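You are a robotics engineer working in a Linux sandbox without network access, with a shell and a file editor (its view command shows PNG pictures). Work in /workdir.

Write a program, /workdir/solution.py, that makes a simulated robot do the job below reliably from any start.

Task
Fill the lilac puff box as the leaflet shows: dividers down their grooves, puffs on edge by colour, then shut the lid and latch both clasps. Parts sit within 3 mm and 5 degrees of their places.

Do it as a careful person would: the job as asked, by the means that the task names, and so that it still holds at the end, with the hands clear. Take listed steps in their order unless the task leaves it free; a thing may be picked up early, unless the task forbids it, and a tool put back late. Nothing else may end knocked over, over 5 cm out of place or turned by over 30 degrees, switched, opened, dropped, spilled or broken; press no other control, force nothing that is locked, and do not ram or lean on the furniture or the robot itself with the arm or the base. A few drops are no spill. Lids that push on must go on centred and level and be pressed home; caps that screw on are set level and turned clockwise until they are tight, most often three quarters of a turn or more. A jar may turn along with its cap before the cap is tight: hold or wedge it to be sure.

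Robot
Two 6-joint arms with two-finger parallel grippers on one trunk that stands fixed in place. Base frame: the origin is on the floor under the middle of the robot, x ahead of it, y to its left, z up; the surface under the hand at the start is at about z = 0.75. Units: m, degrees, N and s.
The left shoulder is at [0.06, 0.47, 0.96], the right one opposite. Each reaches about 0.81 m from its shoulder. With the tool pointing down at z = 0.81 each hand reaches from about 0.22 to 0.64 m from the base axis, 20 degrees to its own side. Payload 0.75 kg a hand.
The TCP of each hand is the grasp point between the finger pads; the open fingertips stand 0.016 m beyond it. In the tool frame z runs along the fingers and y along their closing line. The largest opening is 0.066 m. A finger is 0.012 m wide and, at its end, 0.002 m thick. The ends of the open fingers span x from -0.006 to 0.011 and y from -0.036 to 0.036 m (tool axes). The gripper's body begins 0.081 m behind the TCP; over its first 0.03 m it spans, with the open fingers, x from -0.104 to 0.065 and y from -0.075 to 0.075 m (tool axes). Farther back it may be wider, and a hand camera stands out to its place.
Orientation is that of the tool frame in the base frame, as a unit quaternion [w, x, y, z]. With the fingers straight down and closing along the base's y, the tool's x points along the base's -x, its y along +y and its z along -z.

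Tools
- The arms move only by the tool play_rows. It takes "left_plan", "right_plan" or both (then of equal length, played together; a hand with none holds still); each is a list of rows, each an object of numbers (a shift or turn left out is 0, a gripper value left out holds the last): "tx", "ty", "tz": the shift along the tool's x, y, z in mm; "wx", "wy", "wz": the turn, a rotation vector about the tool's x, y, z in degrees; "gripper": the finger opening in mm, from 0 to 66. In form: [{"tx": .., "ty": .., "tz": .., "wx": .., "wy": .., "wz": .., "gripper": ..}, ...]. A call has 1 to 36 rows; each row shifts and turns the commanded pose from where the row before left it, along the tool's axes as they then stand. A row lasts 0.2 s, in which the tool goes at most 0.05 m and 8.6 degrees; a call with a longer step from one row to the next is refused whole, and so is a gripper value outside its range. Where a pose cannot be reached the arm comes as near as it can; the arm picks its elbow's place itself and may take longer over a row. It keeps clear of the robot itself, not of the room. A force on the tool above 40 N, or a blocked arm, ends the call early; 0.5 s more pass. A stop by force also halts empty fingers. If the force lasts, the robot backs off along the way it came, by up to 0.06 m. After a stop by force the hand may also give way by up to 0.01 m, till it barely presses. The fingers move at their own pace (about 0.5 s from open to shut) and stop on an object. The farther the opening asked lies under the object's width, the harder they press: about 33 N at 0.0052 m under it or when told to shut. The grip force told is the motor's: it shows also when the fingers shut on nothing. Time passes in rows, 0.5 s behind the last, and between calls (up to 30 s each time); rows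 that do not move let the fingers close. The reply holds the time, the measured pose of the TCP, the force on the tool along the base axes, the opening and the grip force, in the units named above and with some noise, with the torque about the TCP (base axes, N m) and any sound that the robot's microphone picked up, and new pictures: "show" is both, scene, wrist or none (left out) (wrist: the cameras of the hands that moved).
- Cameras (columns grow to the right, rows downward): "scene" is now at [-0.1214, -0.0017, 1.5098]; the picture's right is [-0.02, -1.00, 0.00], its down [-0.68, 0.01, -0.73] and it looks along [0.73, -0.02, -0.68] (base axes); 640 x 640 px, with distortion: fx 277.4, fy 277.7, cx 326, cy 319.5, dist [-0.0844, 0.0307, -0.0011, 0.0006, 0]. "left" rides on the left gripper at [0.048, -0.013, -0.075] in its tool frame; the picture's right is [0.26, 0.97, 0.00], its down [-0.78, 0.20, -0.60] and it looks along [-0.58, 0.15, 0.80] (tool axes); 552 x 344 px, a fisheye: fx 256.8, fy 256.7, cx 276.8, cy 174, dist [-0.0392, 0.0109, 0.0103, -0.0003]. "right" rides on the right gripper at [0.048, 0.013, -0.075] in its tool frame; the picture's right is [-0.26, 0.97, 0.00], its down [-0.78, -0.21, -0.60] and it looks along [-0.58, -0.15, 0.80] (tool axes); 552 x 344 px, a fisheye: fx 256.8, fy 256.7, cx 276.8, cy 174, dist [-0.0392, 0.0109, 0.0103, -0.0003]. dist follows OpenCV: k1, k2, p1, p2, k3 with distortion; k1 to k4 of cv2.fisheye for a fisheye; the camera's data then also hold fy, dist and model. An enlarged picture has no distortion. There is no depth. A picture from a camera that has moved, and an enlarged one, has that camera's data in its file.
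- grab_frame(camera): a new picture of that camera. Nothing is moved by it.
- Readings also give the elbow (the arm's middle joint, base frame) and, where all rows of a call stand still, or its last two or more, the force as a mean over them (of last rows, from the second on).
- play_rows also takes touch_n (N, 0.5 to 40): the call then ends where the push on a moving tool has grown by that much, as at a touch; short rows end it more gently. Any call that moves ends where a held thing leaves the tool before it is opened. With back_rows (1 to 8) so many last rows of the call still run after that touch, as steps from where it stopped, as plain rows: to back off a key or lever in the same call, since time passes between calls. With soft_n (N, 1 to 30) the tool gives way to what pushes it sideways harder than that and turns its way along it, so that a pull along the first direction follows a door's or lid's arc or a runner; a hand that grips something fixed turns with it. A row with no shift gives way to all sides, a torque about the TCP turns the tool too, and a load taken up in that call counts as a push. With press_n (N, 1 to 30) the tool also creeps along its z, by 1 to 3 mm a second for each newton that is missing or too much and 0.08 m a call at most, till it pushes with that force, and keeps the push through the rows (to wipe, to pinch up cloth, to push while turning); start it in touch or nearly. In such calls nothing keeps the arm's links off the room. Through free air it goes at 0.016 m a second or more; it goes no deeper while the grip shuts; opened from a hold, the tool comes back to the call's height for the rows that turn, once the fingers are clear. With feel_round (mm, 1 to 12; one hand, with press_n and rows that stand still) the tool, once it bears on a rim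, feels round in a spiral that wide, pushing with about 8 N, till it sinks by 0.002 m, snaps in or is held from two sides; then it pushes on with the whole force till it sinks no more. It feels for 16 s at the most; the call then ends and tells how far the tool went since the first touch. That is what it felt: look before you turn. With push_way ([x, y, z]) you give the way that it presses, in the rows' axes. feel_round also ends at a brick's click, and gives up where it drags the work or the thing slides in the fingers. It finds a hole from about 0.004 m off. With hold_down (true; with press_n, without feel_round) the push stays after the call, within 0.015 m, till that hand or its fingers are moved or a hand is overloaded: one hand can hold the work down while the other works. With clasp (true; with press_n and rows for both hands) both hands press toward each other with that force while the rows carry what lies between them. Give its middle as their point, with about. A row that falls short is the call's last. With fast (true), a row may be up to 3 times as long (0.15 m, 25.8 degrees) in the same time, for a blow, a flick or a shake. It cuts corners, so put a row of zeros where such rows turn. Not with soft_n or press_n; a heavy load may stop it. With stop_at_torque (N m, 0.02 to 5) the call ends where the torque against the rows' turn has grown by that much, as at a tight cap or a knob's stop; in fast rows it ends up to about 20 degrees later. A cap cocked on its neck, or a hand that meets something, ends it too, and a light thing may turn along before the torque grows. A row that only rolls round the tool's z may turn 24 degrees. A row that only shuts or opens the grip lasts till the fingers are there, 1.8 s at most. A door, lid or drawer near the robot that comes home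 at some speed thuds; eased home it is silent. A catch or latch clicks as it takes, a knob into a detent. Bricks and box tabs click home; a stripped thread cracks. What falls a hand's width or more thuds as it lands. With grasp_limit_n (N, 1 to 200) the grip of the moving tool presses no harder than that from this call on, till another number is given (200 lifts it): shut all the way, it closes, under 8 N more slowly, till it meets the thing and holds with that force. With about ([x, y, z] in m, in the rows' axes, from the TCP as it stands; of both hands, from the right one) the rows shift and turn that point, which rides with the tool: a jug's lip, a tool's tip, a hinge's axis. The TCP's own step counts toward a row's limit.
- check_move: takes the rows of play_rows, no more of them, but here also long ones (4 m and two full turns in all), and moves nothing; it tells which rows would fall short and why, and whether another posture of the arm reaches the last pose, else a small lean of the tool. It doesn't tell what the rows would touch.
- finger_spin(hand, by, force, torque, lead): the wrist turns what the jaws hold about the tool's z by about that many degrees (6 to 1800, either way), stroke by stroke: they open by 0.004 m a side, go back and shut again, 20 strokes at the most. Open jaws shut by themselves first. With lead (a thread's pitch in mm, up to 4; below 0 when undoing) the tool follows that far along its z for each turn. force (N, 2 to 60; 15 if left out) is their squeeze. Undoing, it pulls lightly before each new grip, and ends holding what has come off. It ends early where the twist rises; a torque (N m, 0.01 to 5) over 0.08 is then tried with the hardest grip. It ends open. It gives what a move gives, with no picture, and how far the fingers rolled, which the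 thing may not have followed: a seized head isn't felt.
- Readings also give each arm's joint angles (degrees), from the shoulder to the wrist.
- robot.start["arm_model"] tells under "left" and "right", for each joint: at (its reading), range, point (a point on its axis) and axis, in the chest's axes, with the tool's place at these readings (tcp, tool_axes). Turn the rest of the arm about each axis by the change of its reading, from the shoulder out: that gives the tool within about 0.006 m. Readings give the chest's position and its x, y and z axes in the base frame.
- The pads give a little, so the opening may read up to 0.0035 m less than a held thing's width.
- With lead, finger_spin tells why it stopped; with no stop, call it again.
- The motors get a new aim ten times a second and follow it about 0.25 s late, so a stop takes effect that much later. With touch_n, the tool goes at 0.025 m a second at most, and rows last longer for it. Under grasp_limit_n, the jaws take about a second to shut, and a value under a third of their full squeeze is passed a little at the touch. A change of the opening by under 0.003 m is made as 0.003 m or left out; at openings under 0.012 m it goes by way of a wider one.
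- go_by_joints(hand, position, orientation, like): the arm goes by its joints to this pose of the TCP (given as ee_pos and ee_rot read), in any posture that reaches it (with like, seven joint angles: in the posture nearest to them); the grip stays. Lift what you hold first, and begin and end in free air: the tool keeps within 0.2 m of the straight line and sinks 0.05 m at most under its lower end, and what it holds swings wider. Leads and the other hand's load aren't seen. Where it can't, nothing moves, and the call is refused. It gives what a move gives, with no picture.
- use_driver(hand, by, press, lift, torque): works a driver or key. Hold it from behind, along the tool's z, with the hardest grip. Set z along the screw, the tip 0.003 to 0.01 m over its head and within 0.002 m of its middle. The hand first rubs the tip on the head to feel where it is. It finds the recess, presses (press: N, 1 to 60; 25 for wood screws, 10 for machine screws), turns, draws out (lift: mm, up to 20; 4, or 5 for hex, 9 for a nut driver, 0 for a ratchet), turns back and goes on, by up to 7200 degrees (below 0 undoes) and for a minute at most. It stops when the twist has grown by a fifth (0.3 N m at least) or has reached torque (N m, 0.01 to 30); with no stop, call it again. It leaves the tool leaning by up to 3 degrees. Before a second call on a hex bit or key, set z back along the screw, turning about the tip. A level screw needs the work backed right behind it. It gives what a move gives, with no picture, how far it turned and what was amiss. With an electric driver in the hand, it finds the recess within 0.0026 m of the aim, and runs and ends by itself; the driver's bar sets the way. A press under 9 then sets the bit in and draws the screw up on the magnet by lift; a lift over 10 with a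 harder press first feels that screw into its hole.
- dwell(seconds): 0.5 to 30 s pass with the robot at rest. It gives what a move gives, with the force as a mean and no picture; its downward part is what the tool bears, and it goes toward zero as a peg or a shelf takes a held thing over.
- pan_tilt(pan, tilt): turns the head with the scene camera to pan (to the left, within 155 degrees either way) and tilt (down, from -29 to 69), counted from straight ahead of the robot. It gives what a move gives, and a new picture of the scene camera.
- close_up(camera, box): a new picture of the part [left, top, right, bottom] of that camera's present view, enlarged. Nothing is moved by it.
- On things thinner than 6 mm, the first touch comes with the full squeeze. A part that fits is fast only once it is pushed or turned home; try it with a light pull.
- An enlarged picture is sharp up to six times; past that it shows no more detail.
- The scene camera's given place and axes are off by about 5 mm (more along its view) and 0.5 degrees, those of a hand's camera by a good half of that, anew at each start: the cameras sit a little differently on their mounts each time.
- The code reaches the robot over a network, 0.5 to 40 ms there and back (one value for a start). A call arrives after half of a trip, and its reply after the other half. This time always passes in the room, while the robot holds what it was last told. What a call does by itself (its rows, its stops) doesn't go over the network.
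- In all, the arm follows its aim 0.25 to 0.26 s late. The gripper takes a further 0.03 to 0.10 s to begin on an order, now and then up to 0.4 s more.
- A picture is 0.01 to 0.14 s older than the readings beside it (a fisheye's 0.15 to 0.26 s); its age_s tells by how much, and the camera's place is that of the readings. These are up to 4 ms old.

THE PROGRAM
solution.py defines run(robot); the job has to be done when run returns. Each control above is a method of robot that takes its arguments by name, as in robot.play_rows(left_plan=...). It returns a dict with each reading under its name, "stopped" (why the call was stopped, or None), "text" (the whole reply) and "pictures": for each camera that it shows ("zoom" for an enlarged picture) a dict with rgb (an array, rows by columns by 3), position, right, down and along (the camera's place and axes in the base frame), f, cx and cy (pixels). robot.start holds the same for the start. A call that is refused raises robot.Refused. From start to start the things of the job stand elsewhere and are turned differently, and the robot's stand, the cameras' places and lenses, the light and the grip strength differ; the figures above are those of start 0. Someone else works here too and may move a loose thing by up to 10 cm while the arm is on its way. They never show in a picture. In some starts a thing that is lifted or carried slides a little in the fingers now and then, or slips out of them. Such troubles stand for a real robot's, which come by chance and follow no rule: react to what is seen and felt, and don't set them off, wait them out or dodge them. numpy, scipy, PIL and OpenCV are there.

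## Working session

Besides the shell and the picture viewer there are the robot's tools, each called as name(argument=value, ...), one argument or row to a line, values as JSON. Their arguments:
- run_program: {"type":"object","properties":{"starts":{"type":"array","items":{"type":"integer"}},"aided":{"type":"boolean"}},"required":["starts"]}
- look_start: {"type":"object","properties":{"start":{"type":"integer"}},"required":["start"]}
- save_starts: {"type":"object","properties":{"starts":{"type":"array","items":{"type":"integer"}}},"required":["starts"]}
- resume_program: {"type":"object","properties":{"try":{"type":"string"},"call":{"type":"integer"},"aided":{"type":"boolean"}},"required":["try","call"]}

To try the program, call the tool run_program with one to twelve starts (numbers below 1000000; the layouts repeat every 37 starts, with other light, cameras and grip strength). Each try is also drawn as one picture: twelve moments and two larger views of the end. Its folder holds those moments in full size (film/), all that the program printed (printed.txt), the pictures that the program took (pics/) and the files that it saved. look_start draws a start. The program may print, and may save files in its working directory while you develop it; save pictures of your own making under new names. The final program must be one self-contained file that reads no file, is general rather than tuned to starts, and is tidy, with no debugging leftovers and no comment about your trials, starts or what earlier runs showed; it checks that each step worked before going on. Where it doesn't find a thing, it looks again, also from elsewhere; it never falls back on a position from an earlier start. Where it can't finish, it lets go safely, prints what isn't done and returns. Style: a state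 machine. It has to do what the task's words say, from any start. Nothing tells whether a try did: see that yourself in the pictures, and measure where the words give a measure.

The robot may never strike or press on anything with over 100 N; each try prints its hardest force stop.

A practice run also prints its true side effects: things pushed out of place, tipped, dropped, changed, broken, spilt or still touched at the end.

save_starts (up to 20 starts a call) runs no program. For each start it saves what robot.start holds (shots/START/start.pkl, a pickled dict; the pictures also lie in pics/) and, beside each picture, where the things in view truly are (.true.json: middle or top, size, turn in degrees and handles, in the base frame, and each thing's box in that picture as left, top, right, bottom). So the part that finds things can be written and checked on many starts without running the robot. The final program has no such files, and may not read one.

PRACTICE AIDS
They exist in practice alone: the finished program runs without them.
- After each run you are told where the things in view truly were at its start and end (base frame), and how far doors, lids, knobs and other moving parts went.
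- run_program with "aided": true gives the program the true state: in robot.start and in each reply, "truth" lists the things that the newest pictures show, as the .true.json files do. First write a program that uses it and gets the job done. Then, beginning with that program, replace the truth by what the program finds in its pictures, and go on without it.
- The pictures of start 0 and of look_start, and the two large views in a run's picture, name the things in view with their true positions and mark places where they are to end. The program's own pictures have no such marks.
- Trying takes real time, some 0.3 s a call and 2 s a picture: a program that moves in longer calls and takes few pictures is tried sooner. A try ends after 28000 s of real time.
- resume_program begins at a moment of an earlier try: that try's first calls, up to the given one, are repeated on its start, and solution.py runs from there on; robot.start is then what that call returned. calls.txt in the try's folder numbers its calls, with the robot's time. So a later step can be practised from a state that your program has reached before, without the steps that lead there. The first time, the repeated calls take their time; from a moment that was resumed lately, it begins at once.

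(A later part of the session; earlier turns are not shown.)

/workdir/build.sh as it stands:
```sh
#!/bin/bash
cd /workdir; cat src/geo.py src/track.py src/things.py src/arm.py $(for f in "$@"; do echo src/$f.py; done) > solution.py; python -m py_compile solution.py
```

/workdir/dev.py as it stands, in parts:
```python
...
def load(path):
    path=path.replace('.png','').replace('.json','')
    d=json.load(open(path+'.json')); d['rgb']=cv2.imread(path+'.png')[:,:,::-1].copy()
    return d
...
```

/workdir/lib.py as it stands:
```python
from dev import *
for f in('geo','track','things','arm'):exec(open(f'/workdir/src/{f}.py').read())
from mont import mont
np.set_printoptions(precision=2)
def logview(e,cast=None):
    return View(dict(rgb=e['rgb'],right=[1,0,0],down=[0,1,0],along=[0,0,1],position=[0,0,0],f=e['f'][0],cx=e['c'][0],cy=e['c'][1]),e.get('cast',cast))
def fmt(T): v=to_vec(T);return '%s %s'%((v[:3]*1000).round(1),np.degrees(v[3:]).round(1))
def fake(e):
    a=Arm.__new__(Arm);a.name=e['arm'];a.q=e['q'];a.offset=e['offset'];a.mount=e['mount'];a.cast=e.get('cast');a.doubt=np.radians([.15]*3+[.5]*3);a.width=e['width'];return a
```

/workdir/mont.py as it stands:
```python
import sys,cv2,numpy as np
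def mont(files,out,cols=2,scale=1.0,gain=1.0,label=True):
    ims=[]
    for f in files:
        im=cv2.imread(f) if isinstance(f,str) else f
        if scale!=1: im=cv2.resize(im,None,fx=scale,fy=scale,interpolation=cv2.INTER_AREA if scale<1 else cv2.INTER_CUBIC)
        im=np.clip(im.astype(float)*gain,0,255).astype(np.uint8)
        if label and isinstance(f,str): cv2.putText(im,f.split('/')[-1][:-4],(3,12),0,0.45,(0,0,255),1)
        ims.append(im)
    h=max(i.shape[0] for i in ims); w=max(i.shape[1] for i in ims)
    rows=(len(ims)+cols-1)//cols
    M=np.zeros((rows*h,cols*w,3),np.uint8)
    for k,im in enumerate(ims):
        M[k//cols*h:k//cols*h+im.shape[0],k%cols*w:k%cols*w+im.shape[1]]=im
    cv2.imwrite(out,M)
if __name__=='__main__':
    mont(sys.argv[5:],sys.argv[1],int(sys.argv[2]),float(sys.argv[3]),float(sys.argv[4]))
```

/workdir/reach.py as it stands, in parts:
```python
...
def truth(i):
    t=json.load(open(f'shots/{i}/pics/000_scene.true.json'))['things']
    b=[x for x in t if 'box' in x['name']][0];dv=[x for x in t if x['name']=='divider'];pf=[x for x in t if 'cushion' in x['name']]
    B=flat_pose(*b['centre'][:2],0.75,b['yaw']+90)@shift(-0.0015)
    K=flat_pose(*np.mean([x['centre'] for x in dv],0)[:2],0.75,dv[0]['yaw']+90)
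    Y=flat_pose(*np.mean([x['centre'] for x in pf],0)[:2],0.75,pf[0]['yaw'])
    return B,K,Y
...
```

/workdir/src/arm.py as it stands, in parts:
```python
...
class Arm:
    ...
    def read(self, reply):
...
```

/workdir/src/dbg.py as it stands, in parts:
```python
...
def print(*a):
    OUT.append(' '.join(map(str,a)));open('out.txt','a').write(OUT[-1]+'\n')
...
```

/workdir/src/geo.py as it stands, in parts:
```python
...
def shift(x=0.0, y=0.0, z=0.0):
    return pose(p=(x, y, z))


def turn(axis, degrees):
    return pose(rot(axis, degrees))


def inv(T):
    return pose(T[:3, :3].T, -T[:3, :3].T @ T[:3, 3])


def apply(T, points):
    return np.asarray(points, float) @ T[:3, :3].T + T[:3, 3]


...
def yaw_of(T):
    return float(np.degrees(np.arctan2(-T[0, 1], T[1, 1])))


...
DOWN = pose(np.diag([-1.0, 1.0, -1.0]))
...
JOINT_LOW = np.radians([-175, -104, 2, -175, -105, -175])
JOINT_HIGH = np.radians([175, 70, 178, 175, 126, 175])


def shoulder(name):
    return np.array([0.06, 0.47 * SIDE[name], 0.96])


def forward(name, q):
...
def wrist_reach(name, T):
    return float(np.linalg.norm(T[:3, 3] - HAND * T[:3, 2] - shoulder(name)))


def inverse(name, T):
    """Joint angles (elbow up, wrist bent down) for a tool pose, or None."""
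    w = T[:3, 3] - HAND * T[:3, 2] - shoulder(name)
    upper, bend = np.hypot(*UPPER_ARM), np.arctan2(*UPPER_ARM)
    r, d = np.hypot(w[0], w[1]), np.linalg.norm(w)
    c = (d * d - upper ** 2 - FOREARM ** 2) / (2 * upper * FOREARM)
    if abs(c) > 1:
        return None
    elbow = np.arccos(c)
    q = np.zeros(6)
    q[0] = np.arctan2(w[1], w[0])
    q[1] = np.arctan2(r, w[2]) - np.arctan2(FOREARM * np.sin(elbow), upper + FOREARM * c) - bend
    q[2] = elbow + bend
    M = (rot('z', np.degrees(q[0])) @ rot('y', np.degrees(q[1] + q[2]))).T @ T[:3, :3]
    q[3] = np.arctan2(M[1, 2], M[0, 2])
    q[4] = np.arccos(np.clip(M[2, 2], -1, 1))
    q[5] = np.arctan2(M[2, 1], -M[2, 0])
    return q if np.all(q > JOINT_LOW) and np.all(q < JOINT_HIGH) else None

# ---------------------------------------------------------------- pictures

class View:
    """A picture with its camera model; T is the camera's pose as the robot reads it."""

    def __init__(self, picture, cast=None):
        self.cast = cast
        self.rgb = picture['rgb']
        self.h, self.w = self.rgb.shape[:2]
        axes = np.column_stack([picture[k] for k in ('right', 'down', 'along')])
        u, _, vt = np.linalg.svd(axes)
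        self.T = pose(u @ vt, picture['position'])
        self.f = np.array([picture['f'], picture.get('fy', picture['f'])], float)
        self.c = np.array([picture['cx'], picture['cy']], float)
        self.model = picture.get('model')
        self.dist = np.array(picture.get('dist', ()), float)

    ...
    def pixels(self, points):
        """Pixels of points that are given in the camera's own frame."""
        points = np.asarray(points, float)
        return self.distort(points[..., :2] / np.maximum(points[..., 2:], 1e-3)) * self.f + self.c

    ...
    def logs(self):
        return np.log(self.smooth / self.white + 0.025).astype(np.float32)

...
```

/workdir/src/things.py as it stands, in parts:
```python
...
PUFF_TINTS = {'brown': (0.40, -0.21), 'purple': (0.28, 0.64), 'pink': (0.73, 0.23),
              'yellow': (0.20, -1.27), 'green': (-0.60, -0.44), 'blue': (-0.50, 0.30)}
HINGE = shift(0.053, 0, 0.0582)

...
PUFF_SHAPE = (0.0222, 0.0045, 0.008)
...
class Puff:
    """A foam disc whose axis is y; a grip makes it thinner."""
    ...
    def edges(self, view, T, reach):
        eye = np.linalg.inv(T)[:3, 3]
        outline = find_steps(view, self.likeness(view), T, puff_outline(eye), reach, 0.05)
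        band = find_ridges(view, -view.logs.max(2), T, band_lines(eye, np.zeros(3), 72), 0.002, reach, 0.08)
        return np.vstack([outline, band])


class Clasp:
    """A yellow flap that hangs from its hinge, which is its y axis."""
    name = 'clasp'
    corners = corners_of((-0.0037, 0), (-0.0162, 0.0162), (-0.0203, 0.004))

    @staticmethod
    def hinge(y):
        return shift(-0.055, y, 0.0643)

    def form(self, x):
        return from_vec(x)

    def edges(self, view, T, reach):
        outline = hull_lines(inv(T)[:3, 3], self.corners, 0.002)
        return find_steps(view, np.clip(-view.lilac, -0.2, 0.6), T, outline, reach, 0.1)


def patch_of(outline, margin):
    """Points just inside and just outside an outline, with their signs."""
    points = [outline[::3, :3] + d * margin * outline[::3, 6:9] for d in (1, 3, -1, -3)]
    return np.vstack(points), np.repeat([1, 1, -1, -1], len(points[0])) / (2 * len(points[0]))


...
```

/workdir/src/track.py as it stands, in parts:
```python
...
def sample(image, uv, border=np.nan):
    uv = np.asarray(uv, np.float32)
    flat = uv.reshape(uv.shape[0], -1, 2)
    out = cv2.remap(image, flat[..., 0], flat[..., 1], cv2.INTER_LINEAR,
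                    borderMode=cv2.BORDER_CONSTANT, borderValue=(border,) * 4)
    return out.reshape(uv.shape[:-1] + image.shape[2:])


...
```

View /workdir/v/a.png

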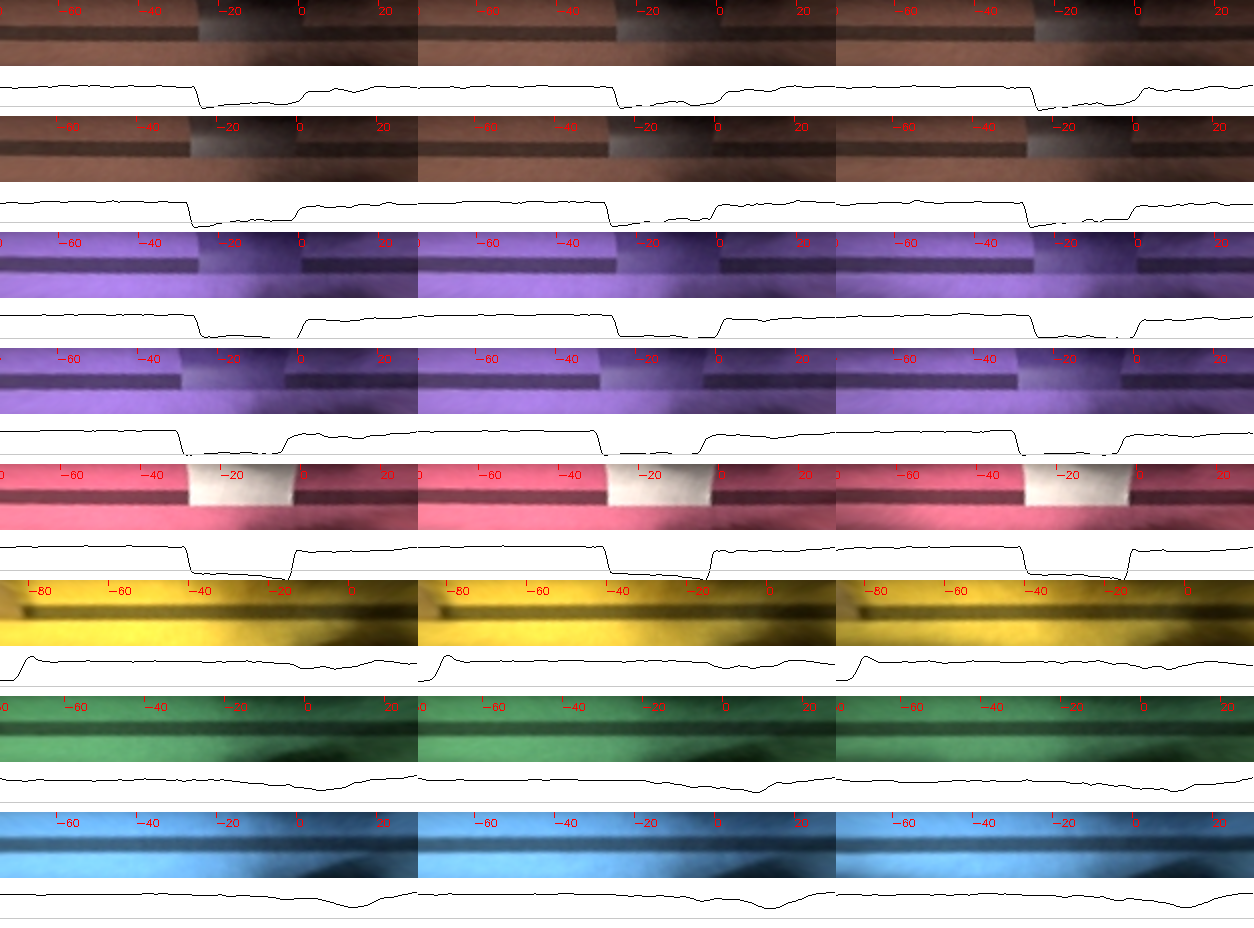

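```bash
cd /workdir && grep -n -i -B1 -A1 "stop\|left the\|slip" runs/015_start0/calls.txt | cut -c1-300 | head; grep RESULT runs/016_start0/out.txt; cat t20.py; sed -n 1,12p runs/021_start0/out.txt; cat src/x7.py | tail -30; python - <<'EOF'
from reach import *
for i in range(37):
    B,K,Y=truth(i)
    print(i,*['(%.2f %.2f %3.0f)'%(T[0,3],T[1,3],yaw_of(T)) for T in (B,K,Y)],end=' | ' if i%2==0 else '\n')
EOF
```

```text
RESULT right yellow puff -22.0 [ 1.5 -0.8  9.9] [ 0.2 -0.1 -0.2] [-0.4 -0.6  0.2] [-0.7 -0.  -0. ] 9.2
RESULT right spin -0.3 z 10.3 dx 0.1 later 0.0 dy 0.2
RESULT right spin -0.1 z 9.9 dx 1.6 later 0.6 dy -0.2
RESULT right spin 0.2 z 10.7 dx 0.6 later 1.4 dy 0.4
RESULT right spin 1.9 z 10.4 dx -0.0 later -0.0 dy -1.8
RESULT right spin -2.2 z 10.1 dx -0.5 later -0.5 dy -0.3
RESULT right spin 4.0 z 10.0 dx -3.5 later -3.5 dy -0.1
RESULT right spin -4.3 z 11.2 dx 1.8 later 1.8 dy -0.2
RESULT right spin 6.2 z 9.2 dx -4.3 later -4.3 dy -0.7
RESULT right spin -6.3 z 11.1 dx 5.3 later 5.3 dy 0.6
RESULT right spin 8.4 z 10.6 dx -1.5 later -1.5 dy -0.2
RESULT right spin -8.5 z 10.1 dx 1.6 later 1.6 dy 0.1
RESULT right spin 10.0 z 10.7 dx -2.2 later -2.2 dy -0.7
RESULT right spin -10.5 z 10.9 dx 2.1 later 2.1 dy 0.8
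RESULT right spin -0.0 z 10.5 dx -0.7 later -0.7 dy 0.2
RESULT right spin -0.0 z 3.6 dx 0.1 later 0.1 dy -0.1
RESULT right spin 0.1 z 2.7 dx -1.5 later -1.5 dy -0.7
RESULT right spin 0.2 z 20.6 dx -16.5 later -16.5 dy -0.3
RESULT right spin -0.1 z 19.0 dx -0.2 later -0.2 dy -0.4
RESULT left spin 0.0 z 5.7 dx -0.7 later -1.1 dy -4.7
RESULT left spin 0.0 z 6.6 dx -0.3 later -0.2 dy -2.0
RESULT left spin -0.2 z 6.7 dx 0.9 later 0.9 dy 0.4
RESULT left spin 3.1 z 6.6 dx -1.2 later -1.2 dy -1.4
RESULT left spin -2.7 z 6.0 dx 0.6 later 0.6 dy -1.9
RESULT left spin -0.1 z 6.0 dx -0.6 later -0.6 dy 0.1
exec(open('t18.py').read().split("if __name__")[0])
src=open('reach.py').read();exec(src[src.index('def truth'):src.index('def need')])
real=np.array([[x,y,z] for x,y in((.025,.075),(.025,-.075),(-.03,.075),(-.03,-.075),(.07,-.013)) for z in(-.081,-.111)])
for i in (13,18,26,11,32,6):
  B=truth(i)[0]@shift(0.004);print(i,B[:2,3],yaw_of(B))
  for t in(58,50,42):
    for h in(-62,-72,-82,-92,-102):
        o=[];c=9
        for th,r,n,s,lap,roll,w in SW:
            T=B@rep(th,r,n,s,lap,h,t,roll,w)[0];q=inverse('left',T);P=apply(T,real);c=min(c,np.maximum(P[:,0]-.14,P[:,2]-.89).min())
            o.append('x' if q is None else '%.0f/%.0f/%.0f'%tuple(np.degrees(q[3:])))
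        if 'x' not in o[:7]: print('  ',t,h,o[0],' '.join(o[4:]),'%.3f'%c)
0 box ok s 0.91 n 77 b 1.31 moved [-0. -0.  0.] [0. 0. 0.] tip [ 23.7  85.  204.6] [ -0.5 -15.3   2.8]
1 box ok s 0.91 n 139 b 0.39 moved [0. 0. 0.] [0. 0. 0.] tip [-22.8 -77.  131.4] [  6.2 -34.6  19. ]
2 high ok s 0.76 n 104 b 0.38 moved [0. 0. 0.] [ 0. -0.  0.] tip [-36.1  76.  134.4] [  8.1 -25.1 -89.7]
   clasp 18(0.36) 35(0.36) 76(0.81) 77(0.80)
3 over ok s 0.74 n 104 b 0.25 moved [-0.  0. -0.] [ 0.  0. -0.] tip [-40.2  75.5  89.1] [  8.7 -24.4 -90.6]
   clasp 12(0.32) 31(0.33) 73(0.66) 78(0.79)
85 tip [-37.   74.2  74. ] [  9.1 -24.1 -90.8] F [-4.35  4.21  2.16]  {}
4 85
75 tip [-35.5  74.5  65. ] [  8.6 -24.8 -90.5] F [ 1.03 -1.    4.05]  {}
5 75
6 75 ok s 0.77 n 101 b 0.21 moved [0. 0. 0.] [0. 0. 0.] tip [-35.6  74.6  64.3] [  8.7 -24.8 -90.5]
   clasp -1(0.32) 33(0.45) 33(0.46) 73(0.47)
    look=lambda t:plain(t,O,zoom_at(O,apply(F(),[-0.04,0,0.058]),0.05),box.pose)
    A.grip(0.066,grasp_limit_n=200)
    A.travel(G(-8,140,66));angle(A,box,y,see('high',A,box))
    A.travel(G(-8,100,66));angle(A,box,y,see('over',A,box))
    A.glide(G(-6,85,66));tell('85',A,box);look('85')
    A.glide(G(-7,75,66));tell('75',A,box);look('75');angle(A,box,y,see('75',A,box))
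    way=A.tool[:3,:3].T@[0,0,-1]
    A.read(A.robot.play_rows(**{n+'_plan':[{'tx':0.}]*10},press_n=force,push_way=list(way)));tell('press',A,box);look('press')
    for w in(62,59,56,53,50,45):
        A.grip(w/1000);tell(w,A,box);print(A.width,A.reply[n+'_gripper_force']);look(str(w))
        if 'click' in str(A.reply.get('heard')):break
    angle(A,box,y,see('shut',A,box))
    A.grip(0.066);A.lose_track();tell('open',A,box)
    A.glide(shift(z=0.03)@A.tool);A.travel(G(-8,140,66));angle(A,box,y,see('high',A,box))
    A.travel(aim(apply(F(),[-0.03,0,0.12]),yaw_of(box.pose),35));angle(A,box,y,see('front',A,box))
def main(robot):
    L,R,box,rack,tray=restore(robot,S);box.dividers=set();box.lid=0
    box.pose=flat_pose(0.3836,0.033,0.75,-6.0)
    B=lambda x,y,z:apply(box.pose,np.array([x,y,z])/1000)
    yaw=yaw_of(box.pose)
    see('box',L,box)
    R.travel(shift(z=0.08)@R.tool,aim(B(-20,-75,130),yaw+20,35));see('box',R,box)
    R.travel(aim(B(-130,-120,130),yaw+60,55),aim(B(-130,-110,90),yaw+65,55))
    latch(L,R,box,0.075,15)
    L.travel(shift(z=0.06)@L.tool,shift(0.28,0.4,1.0)@DOWN)
    R.travel(shift(z=0.08)@R.tool)
    L.travel(aim(B(-130,140,130),yaw-60,55),aim(B(-130,110,90),yaw-65,55))
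    latch(R,L,box,-0.075,15)
    head(L,B(0,0,50),0.2)
    dump(L,R,box,rack,tray)
0 (0.39 0.05  -5) (0.30 0.33  -5) (0.40 -0.26  18) | 1 (0.45 0.05   3) (0.42 0.39  27) (0.41 -0.26   5)
2 (0.40 0.07  -5) (0.48 0.34  10) (0.34 -0.22  -8) | 3 (0.41 0.04 -12) (0.49 0.33   7) (0.40 -0.26 -15)
4 (0.35 0.10  -9) (0.33 0.44  31) (0.37 -0.20  21) | 5 (0.46 0.12  14) (0.46 0.42  19) (0.40 -0.18  13)
6 (0.36 -0.04  -1) (0.39 0.28 -11) (0.39 -0.33  -1) | 7 (0.40 -0.05 -14) (0.47 0.28  -6) (0.41 -0.33  -3)
8 (0.38 0.06  12) (0.34 0.38 -24) (0.35 -0.28   3) | 9 (0.45 -0.01  19) (0.49 0.32 -28) (0.45 -0.32   7)
10 (0.47 -0.01 -10) (0.42 0.28  -7) (0.39 -0.35  10) | 11 (0.36 0.07  19) (0.42 0.35  -5) (0.34 -0.27  13)
12 (0.40 0.11  -1) (0.37 0.41  34) (0.43 -0.16  -1) | 13 (0.27 0.05  10) (0.38 0.39  -1) (0.36 -0.22  -4)
14 (0.49 0.09  13) (0.52 0.40  26) (0.43 -0.19   4) | 15 (0.36 0.08 -12) (0.36 0.39  15) (0.34 -0.25 -10)
16 (0.41 0.06  -9) (0.42 0.39  13) (0.41 -0.27  -3) | 17 (0.43 0.08   1) (0.51 0.37   8) (0.52 -0.21   6)
18 (0.32 0.04  26) (0.39 0.35  22) (0.35 -0.26 -15) | 19 (0.37 0.12  -6) (0.45 0.43   8) (0.40 -0.21 -15)
20 (0.40 0.07  -0) (0.46 0.39   1) (0.42 -0.23  10) | 21 (0.39 0.18  -4) (0.44 0.46   5) (0.38 -0.16  25)
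22 (0.35 0.11  10) (0.43 0.42 -37) (0.36 -0.19 -18) | 23 (0.43 0.04 -15) (0.43 0.37  -6) (0.41 -0.25   3)
24 (0.37 0.09  11) (0.38 0.36  -0) (0.40 -0.23 -15) | 25 (0.52 0.15   6) (0.52 0.47 -25) (0.47 -0.14  -5)
26 (0.35 -0.03  14) (0.43 0.29   2) (0.38 -0.34  21) | 27 (0.48 0.05  23) (0.50 0.35  -6) (0.45 -0.27  -9)
28 (0.46 0.02  22) (0.45 0.32 -33) (0.46 -0.28  -9) | 29 (0.39 0.13  27) (0.37 0.41  -6) (0.35 -0.18 -15)
30 (0.41 0.00  10) (0.45 0.29  -6) (0.35 -0.30 -11) | 31 (0.50 0.13  -5) (0.52 0.48  -7) (0.48 -0.15   5)
32 (0.33 0.18   3) (0.36 0.44  -2) (0.33 -0.13  10) | 33 (0.48 0.14   8) (0.43 0.42  11) (0.48 -0.16   2)
34 (0.42 0.15  -3) (0.48 0.44  -7) (0.44 -0.16  17) | 35 (0.41 -0.04   1) (0.40 0.27 -37) (0.35 -0.32   3)
36 (0.39 0.11   3) (0.34 0.47  33) (0.35 -0.16  -1) | 
```

```bash
cd /workdir && python - <<'EOF'
from lib import *
np.set_printoptions(precision=2,linewidth=220)
M=pickle.load(open('runs/016_start0/moves.pkl','rb'))
print(len(M))
for n,a,g,c,q,s in M[-48:]:
    e=(forward(n,q)[:3,3]-forward(n,g)[:3,3])*1000
    f=lambda v:' '.join('%5.2f'%x for x in np.degrees(v))
    print(n[0],s,'want',f(g-a),'| err',f(q-g),'| c-q',f(c-q),'|',e.round(1))
EOF
```

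```text
105
r 0.01 want -0.15  0.05  0.04  0.02  0.01  0.07 | err -0.06 -0.07  0.29  0.14  0.02  0.04 | c-q -0.19 -0.59 -0.57 -0.11 -0.06  0.20 | [-0.5 -1.2 -0.9]
r 0.01 want  0.06  0.07 -0.29 -0.14 -0.02 -0.04 | err -0.00  0.11 -0.02  0.04  0.13  0.02 | c-q  0.25 -0.62 -0.85 -0.15 -0.20 -0.20 | [-0.4 -0.6 -1.2]
r 0.01 want  0.00 -0.11  0.02 -0.04 -0.13 -0.02 | err -0.08 -0.11  0.13  0.22  0.01 -0.09 | c-q  0.10 -2.12 -0.52 -0.29 -0.14  0.02 | [-0.1 -0.5  0.3]
r 0.01 want  2.05 -1.77  3.82 -5.98 -2.28  5.19 | err -0.07 -0.14  0.18  0.16 -0.14 -0.06 | c-q  0.32 -2.03 -0.31 -0.27  0.01  0.30 | [ 0.  -0.3  0.2]
r 0.01 want -1.91  2.73 -5.22  5.99  3.74 -4.61 | err -0.05  0.05 -0.04  0.08  0.06 -0.24 | c-q -0.20 -0.55 -0.83  0.03 -0.03 -0.00 | [ 0.1 -0.3 -0.4]
r 0.01 want -0.25 -1.14  0.26  0.11  0.80 -0.49 | err  0.13 -0.32  0.63 -0.23 -0.58  0.35 | c-q -0.38 -1.91 -0.76  0.34  0.61 -0.59 | [-0.7  0.4  0.2]
r 0.01 want  0.02  1.90 -1.79 -0.51  0.48  0.25 | err  0.01 -0.07  0.21 -0.07  0.03  0.05 | c-q  0.07 -0.44 -1.08 -0.04 -0.00  0.19 | [-0.4 -0.8 -0.4]
r 0.01 want  0.22 -1.02  1.40 -0.06 -0.32  0.33 | err  0.03  0.22 -0.46 -0.17  0.49  0.07 | c-q  0.22 -2.45  0.33  0.06 -0.62  0.17 | [ 0.3 -0.2  0.2]
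r 0.01 want -0.11  0.44 -0.28  0.07  0.13 -0.27 | err  0.03 -0.23  0.25 -0.02 -0.19  0.17 | c-q -0.28 -0.28 -1.12  0.13  0.22 -0.41 | [-0.2  0.2  1. ]
r 0.01 want  0.10 -0.43  0.25  0.01  0.20  0.06 | err -0.04  0.09  0.02 -0.01 -0.03  0.07 | c-q  0.29 -2.32 -0.15  0.02  0.06  0.15 | [ 0.2 -0.4 -1. ]
r 0.01 want  0.04 -0.09 -0.02  0.01  0.03 -0.07 | err -0.03 -0.04 -0.10 -0.09  0.02  0.07 | c-q  0.18 -2.19 -0.50  0.11 -0.03 -0.31 | [0.8 0.1 1. ]
r 0.01 want  0.03  0.04  0.10  0.09 -0.02 -0.07 | err -0.02 -0.03  0.18 -0.22  0.29 -0.02 | c-q  0.15 -0.71 -0.31  0.33 -0.36 -0.22 | [ 0.  -2.  -0.5]
r 0.01 want  0.07 -0.54  1.78 -0.36 -1.60  0.52 | err -0.13  0.15 -0.18  0.03 -0.21  0.21 | c-q  0.38 -2.37  0.05 -0.14  0.08  0.03 | [ 1.5  0.4 -0.6]
r 0.01 want  0.13 -0.15  0.18 -0.03  0.21 -0.21 | err -0.03 -0.09  0.07 -0.05  0.08 -0.39 | c-q  0.28 -2.13 -0.20 -0.01 -0.05  0.15 | [ 0.2 -0.6  0.5]
r 0.01 want  0.06 -0.59 -2.80  0.31  3.29 -0.85 | err -0.08  0.19 -0.34  0.17  0.47 -0.19 | c-q  0.33 -2.42 -0.53 -0.06 -0.44 -0.05 | [ 0.1 -0.7 -0.4]
r 0.01 want  0.79 -0.16  2.81 -0.36 -2.08  1.71 | err -0.02 -0.28  0.18  0.01 -0.40  0.06 | c-q  0.27 -1.92 -0.31 -0.12  0.27  0.18 | [0.6 1.  2. ]
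r 0.01 want  0.02  0.28 -0.18 -0.01  0.40 -0.06 | err -0.02 -0.29  0.26 -0.17 -0.57  0.06 | c-q  0.12 -0.20 -1.13  0.15  0.60 -0.30 | [1.1 1.1 1.9]
r 0.01 want  0.02  0.29 -0.26  0.17  0.57 -0.06 | err -0.04 -0.12  0.06 -0.01 -0.12  0.00 | c-q  0.12 -0.37 -0.93  0.12  0.15 -0.24 | [0.6 0.2 1. ]
r 0.01 want -0.67  0.60 -3.14  0.29  2.29 -1.35 | err  0.04  0.31 -0.41  0.08  0.16 -0.11 | c-q -0.29 -0.81 -0.46  0.03 -0.13 -0.13 | [-0.2  0.8 -1. ]
r 0.01 want -0.04 -0.31  0.41 -0.08 -0.16  0.11 | err  0.04  0.31 -0.44 -0.02  0.32  0.01 | c-q -0.19 -2.53  0.31 -0.09 -0.45  0.23 | [-0.1  0.3 -0.8]
r 0.04 want -21.16 -50.64 62.55 13.77 -5.51 -26.85 | err  0.21 -0.50  0.40 -0.17 -0.15  0.50 | c-q -0.46 -0.79 -0.53  0.28  0.02 -0.74 | [-1.7 -0.5  1. ]
l 0.04 want -66.19 72.51 -74.49  8.54 -3.97 -62.69 | err  0.02  0.12 -0.19 -0.14  0.03  0.21 | c-q -0.27 -0.59 -0.68  0.25 -0.16 -0.45 | [ 0.1 -0.6 -0.2]
l 0.01 want -0.24  1.79  1.27  0.31 -3.01 -0.62 | err  0.14 -0.35  0.71  0.34 -0.31 -0.58 | c-q -0.39 -0.12 -0.84 -0.23  0.18  0.34 | [ 1.   2.7 -0. ]
l 0.01 want -0.30  1.28  0.87  0.44 -1.96 -0.44 | err  0.10 -0.00  0.13 -0.11 -0.18 -0.12 | c-q -0.35 -0.48 -0.26  0.22  0.05 -0.12 | [ 0.4  0.4 -0.6]
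l 0.01 want  0.28 -0.09 -1.86 -0.18  1.89  0.62 | err -0.01  0.07 -0.59 -0.29  0.51  0.28 | c-q  0.26 -2.21 -0.28  0.18 -0.48 -0.04 | [-0.2 -1.3  2.1]
l 0.01 want  0.01 -0.07  0.59  0.29 -0.51 -0.28 | err -0.02  0.06 -0.38 -0.16  0.37 -0.10 | c-q  0.06 -2.20  0.25  0.27 -0.50 -0.14 | [-0.2 -0.8  1.3]
l 0.01 want  0.02 -0.06  0.38  0.16 -0.37  0.10 | err -0.02  0.05  0.13 -0.10 -0.20  0.01 | c-q  0.10 -2.14 -0.26  0.21  0.07  0.23 | [-0.5 -0.2 -1.2]
l 0.01 want  0.29 -0.15  2.16 -0.69 -3.05  0.36 | err -0.19  0.06 -0.55  0.01  0.68 -0.29 | c-q  0.44 -2.19  0.42 -0.12 -0.81  0.53 | [-1.1 -1.3  2. ]
l 0.01 want  0.19 -0.06  0.55 -0.01 -0.68  0.29 | err -0.07 -0.20  0.47 -0.05 -0.48 -0.18 | c-q  0.32 -1.93 -0.60  0.04  0.35  0.42 | [-1.  -0.2 -0.4]
l 0.01 want  0.10 -0.77 -0.56 -0.11  1.30  0.32 | err -0.01 -0.06  0.32 -0.16 -0.16  0.17 | c-q  0.26 -2.06 -1.19  0.05  0.19  0.07 | [-1.1  0.5 -1.1]
l 0.01 want  0.01  0.06 -0.32  0.16  0.16 -0.17 | err  0.08  0.16  0.05 -0.17 -0.16 -0.05 | c-q -0.04 -0.64 -0.92  0.28  0.19 -0.19 | [ 0.1  0.3 -1.9]
l 0.01 want -0.08 -0.16 -0.05  0.17  0.16  0.05 | err -0.03 -0.03 -0.13  0.12 -0.23  0.07 | c-q -0.22 -2.09 -0.67 -0.01  0.26  0.12 | [ 0.9 -1.3  1.1]
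l 0.01 want  0.07  1.71 -0.70  0.47 -0.50 -0.27 | err -0.03  0.07 -0.04 -0.08  0.03 -0.07 | c-q  0.28 -0.55 -0.83  0.19 -0.16 -0.17 | [-0.5 -0.2 -0.5]
l 0.01 want -0.05 -1.41  0.67 -0.05  0.74  0.08 | err  0.02  0.23 -0.24 -0.21  0.20  0.29 | c-q -0.22 -2.36  0.11  0.12 -0.17 -0.05 | [-0.4 -0.2 -1.2]
l 0.01 want -0.02 -0.23  0.24  0.21 -0.20 -0.29 | err  0.03  0.09  0.00 -0.19  0.06  0.34 | c-q -0.10 -2.22 -0.13  0.30 -0.19 -0.58 | [-0.5  0.3 -1. ]
l 0.01 want -0.03 -0.09 -0.00  0.19 -0.06 -0.34 | err  0.03  0.07 -0.10  0.11 -0.21  0.12 | c-q -0.17 -2.19 -0.41  0.00  0.08 -0.36 | [ 1.1 -0.6 -0. ]
l 0.01 want  0.43  0.88  0.16 -0.42 -1.22  0.64 | err  0.02  0.06  0.12 -0.07 -0.02  0.05 | c-q  0.23 -0.54 -0.25 -0.04 -0.11  0.19 | [-0.4  0.6 -1.2]
l 0.01 want -0.02 -0.06 -0.12  0.07  0.02 -0.05 | err  0.02  0.19 -0.49  0.21  0.39  0.02 | c-q -0.11 -2.31 -0.38 -0.10 -0.41 -0.21 | [ 1.2 -0.2  0.7]
l 0.01 want -0.02 -0.19  0.49 -0.21 -0.39 -0.02 | err -0.01  0.01 -0.08 -0.03  0.07 -0.07 | c-q -0.05 -2.14 -0.05 -0.08 -0.20 -0.02 | [-0.1 -0.2  0.3]
l 0.01 want  0.60  0.34 -2.97 -2.88  4.32  2.12 | err  0.19 -0.24  0.48 -0.44 -0.34  0.03 | c-q  0.06 -0.24 -1.35  0.33  0.37  0.21 | [-0.1  1.  -0.2]
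l 0.01 want -0.19  0.24 -0.48  0.44  0.34 -0.03 | err  0.10 -0.02 -0.03 -0.09  0.12 -0.05 | c-q -0.35 -0.46 -0.84  0.20 -0.09 -0.07 | [0.5 0.6 0.3]
l 0.01 want -1.16 -1.33  4.91  2.83 -5.30 -2.56 | err -0.10 -0.16  0.23  0.28 -0.10 -0.28 | c-q -0.15 -1.96 -0.36 -0.17 -0.03  0.04 | [-0.3  0.2  0.5]
l 0.01 want -0.93 -1.92  2.05  2.99 -1.62 -2.38 | err  0.11 -0.07  0.28  0.02 -0.31 -0.17 | c-q -0.36 -2.02 -0.41  0.09  0.18 -0.07 | [ 0.7  0.8 -0.6]
l 0.01 want -0.11  0.07 -0.28 -0.02  0.31  0.17 | err  0.03  0.20 -0.26 -0.08  0.24 -0.09 | c-q -0.28 -0.67 -0.61  0.03 -0.21  0.33 | [ 0.2  0.  -0.7]
l 0.01 want  1.12  2.46 -3.06 -3.12  1.85  2.50 | err -0.13  0.07  0.10  0.20 -0.14  0.09 | c-q  0.38 -0.55 -0.97 -0.31  0.17  0.15 | [-0.7 -0.3 -1. ]
l 0.01 want  0.13 -0.07 -0.10 -0.20  0.14 -0.09 | err -0.13  0.07 -0.55 -0.10  0.35  0.09 | c-q  0.38 -2.20 -0.32 -0.01 -0.32 -0.33 | [-0.4 -2.1  2.1]
l 0.01 want  0.13 -0.07  0.55  0.10 -0.35 -0.09 | err -0.01 -0.04  0.25  0.04 -0.26  0.06 | c-q  0.26 -2.09 -0.38  0.07  0.13 -0.30 | [-0.2  0.3 -0.8]
l 0.01 want -0.01 -1.00 -0.12 -0.09  1.11  0.18 | err -0.04 -0.03  0.16  0.03 -0.10 -0.27 | c-q  0.01 -2.09 -1.03 -0.14  0.13  0.51 | [-0.5  0.1 -0.5]
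```

```bash
cd /workdir && mkdir -p old && cp -r src old/src_probe && python - <<'EOF'
import re
g=open('src/geo.py').read()
g=g.replace('''    return q if np.all(q > JOINT_LOW) and np.all(q < JOINT_HIGH) else None
''','''    return q if np.all(q > JOINT_LOW) and np.all(q < JOINT_HIGH) else None


def reaches(name, *poses):
    """Whether an arm gets to all of these tool poses with ease, its hand clear of the robot's stand."""
    for T in poses:
        q, hand = inverse(name, T), apply(T, HAND_OUTLINE)
        if q is None or wrist_reach(name, T) > 0.591 or np.any(np.minimum(q - JOINT_LOW, JOINT_HIGH - q) < 0.07):
            return False
        if np.any((hand[:, 0] < STAND_EDGE[0]) & (hand[:, 2] < STAND_EDGE[1])):
            return False
    return True


def hand_at(T, tilt=0.0):
    """The tool pose with the fingertips at a frame's origin, closing along its y, the wrist leaning toward its -x."""
    return T @ turn('y', -tilt) @ DOWN @ inv(TIP)
''')
g=g.replace('''JOINT_HIGH = np.radians([175, 70, 178, 175, 126, 175])
''','''JOINT_HIGH = np.radians([175, 70, 178, 175, 126, 175])
TIP = shift(0.0038, 0, 0.0164)
HAND_OUTLINE = np.array([(x, s * y, z) for x, y in ((0.025, 0.075), (-0.03, 0.075), (0.07, 0.02), (-0.104, 0.02))
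                         for s in (-1, 1) for z in (-0.081, -0.111)])
STAND_EDGE = (0.15, 0.9)
''')
open('src/geo.py','w').write(g)

t=open('src/things.py').read()
a=t.index('class Clasp:');b=t.index('def patch_of')
t=t[:a]+t[b:]
t=t.replace('''        return np.vstack([outline, band])

''','''        return np.vstack([outline, band])

    def ribbon(self, view, T):
        """The angle about the axis at which the ribbon breaks the dark band, or None."""
        eye = inv(T)[:3, 3]
        angles = np.degrees(np.arctan2(eye[0], eye[2])) + np.arange(-52, 45, 0.5)
        a, y = np.radians(angles), np.array([[-0.55], [-0.4], [0.4], [0.55], [-0.1], [0.0], [0.1]])
        r = PUFF_SHAPE[0] + PUFF_SHAPE[1] * np.sqrt(1 - y * y)
        rim = np.dstack([r * np.sin(a), PUFF_SHAPE[2] * self.squash * y + 0 * a, r * np.cos(a)])
        strip = sample(view.logs.max(2), view.pixels(apply(T, rim)))
        plain = np.nan_to_num(0.5 - np.clip((strip[:4].mean(0) - strip[4:].mean(0)) / 0.45, 0, 1))
        plain[plain > 0] *= np.where(np.abs(angles[plain > 0] - angles[104]) < 52, 1, 0)
        scores = np.convolve(plain, np.ones(2 * RIBBON_WIDTH + 1))
        return angles[0] + (scores.argmax() - RIBBON_WIDTH) / 2 if scores.max() > 3 else None

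''').replace("        plain[plain > 0] *= np.where(np.abs(angles[plain > 0] - angles[104]) < 52, 1, 0)\n","")
t=t.replace("HINGE = shift(","RIBBON_WIDTH = 26\nFACET = 22.5\nHINGE = shift(")
open('src/things.py','w').write(t)
EOF
cat > t22.py <<'EOF'
from lib import *
LOG=pickle.load(open('runs/015_start0/log.pkl','rb'))
cols=list(PUFF_TINTS);n=-1
for i,e in enumerate(LOG):
    if e['tag']=='box high': n+=1;print()
    if e['tag'] not in('box high','half','deep'): continue
    p=Puff(cols[n//2]);p.squash=e['width']/0.016
    print(cols[n//2],p.ribbon(logview(e),inv(e['mount'])@e['held']),end=' ')
EOF
python t22.py; python - <<'EOF'
import pickle
import sys;sys.path.insert(0,'/workdir')
from lib import *
LOG=pickle.load(open('/workdir/runs/015_start0/log.pkl','rb'))
print([e['tag'] for e in LOG[:12]])
EOF
grep -i -m3 "left the\|no longer\|leav" -r runs/015_start0/*.txt | cut -c1-400
```

```text
brown -12.22930560710536 brown -12.23737211953069 brown -12.23583074487351 
brown -13.663899422855877 brown -13.681505122234555 brown -13.658463700107774 
purple -12.006519260689615 purple -12.007980474854051 purple -12.062399860838525 
purple -16.49379996818486 purple -15.941818947184402 purple -15.935867606140562 
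pink -29.300841662073424 pink -43.300841662073424 pink 2.6991583379265762 
pink -15.095121808111514 pink -15.048545353780597 pink -15.096156102939588 
yellow None yellow None yellow None 
yellow None yellow None yellow None 
green None green None green None 
green None green None green None 
blue None blue None blue None 
blue None blue None blue None ['tray near', 'lifted', 'meet', 'meet', 'box high', 'half', 'deep', 'released', 'after', 'tray near', 'lifted', 'meet']
```

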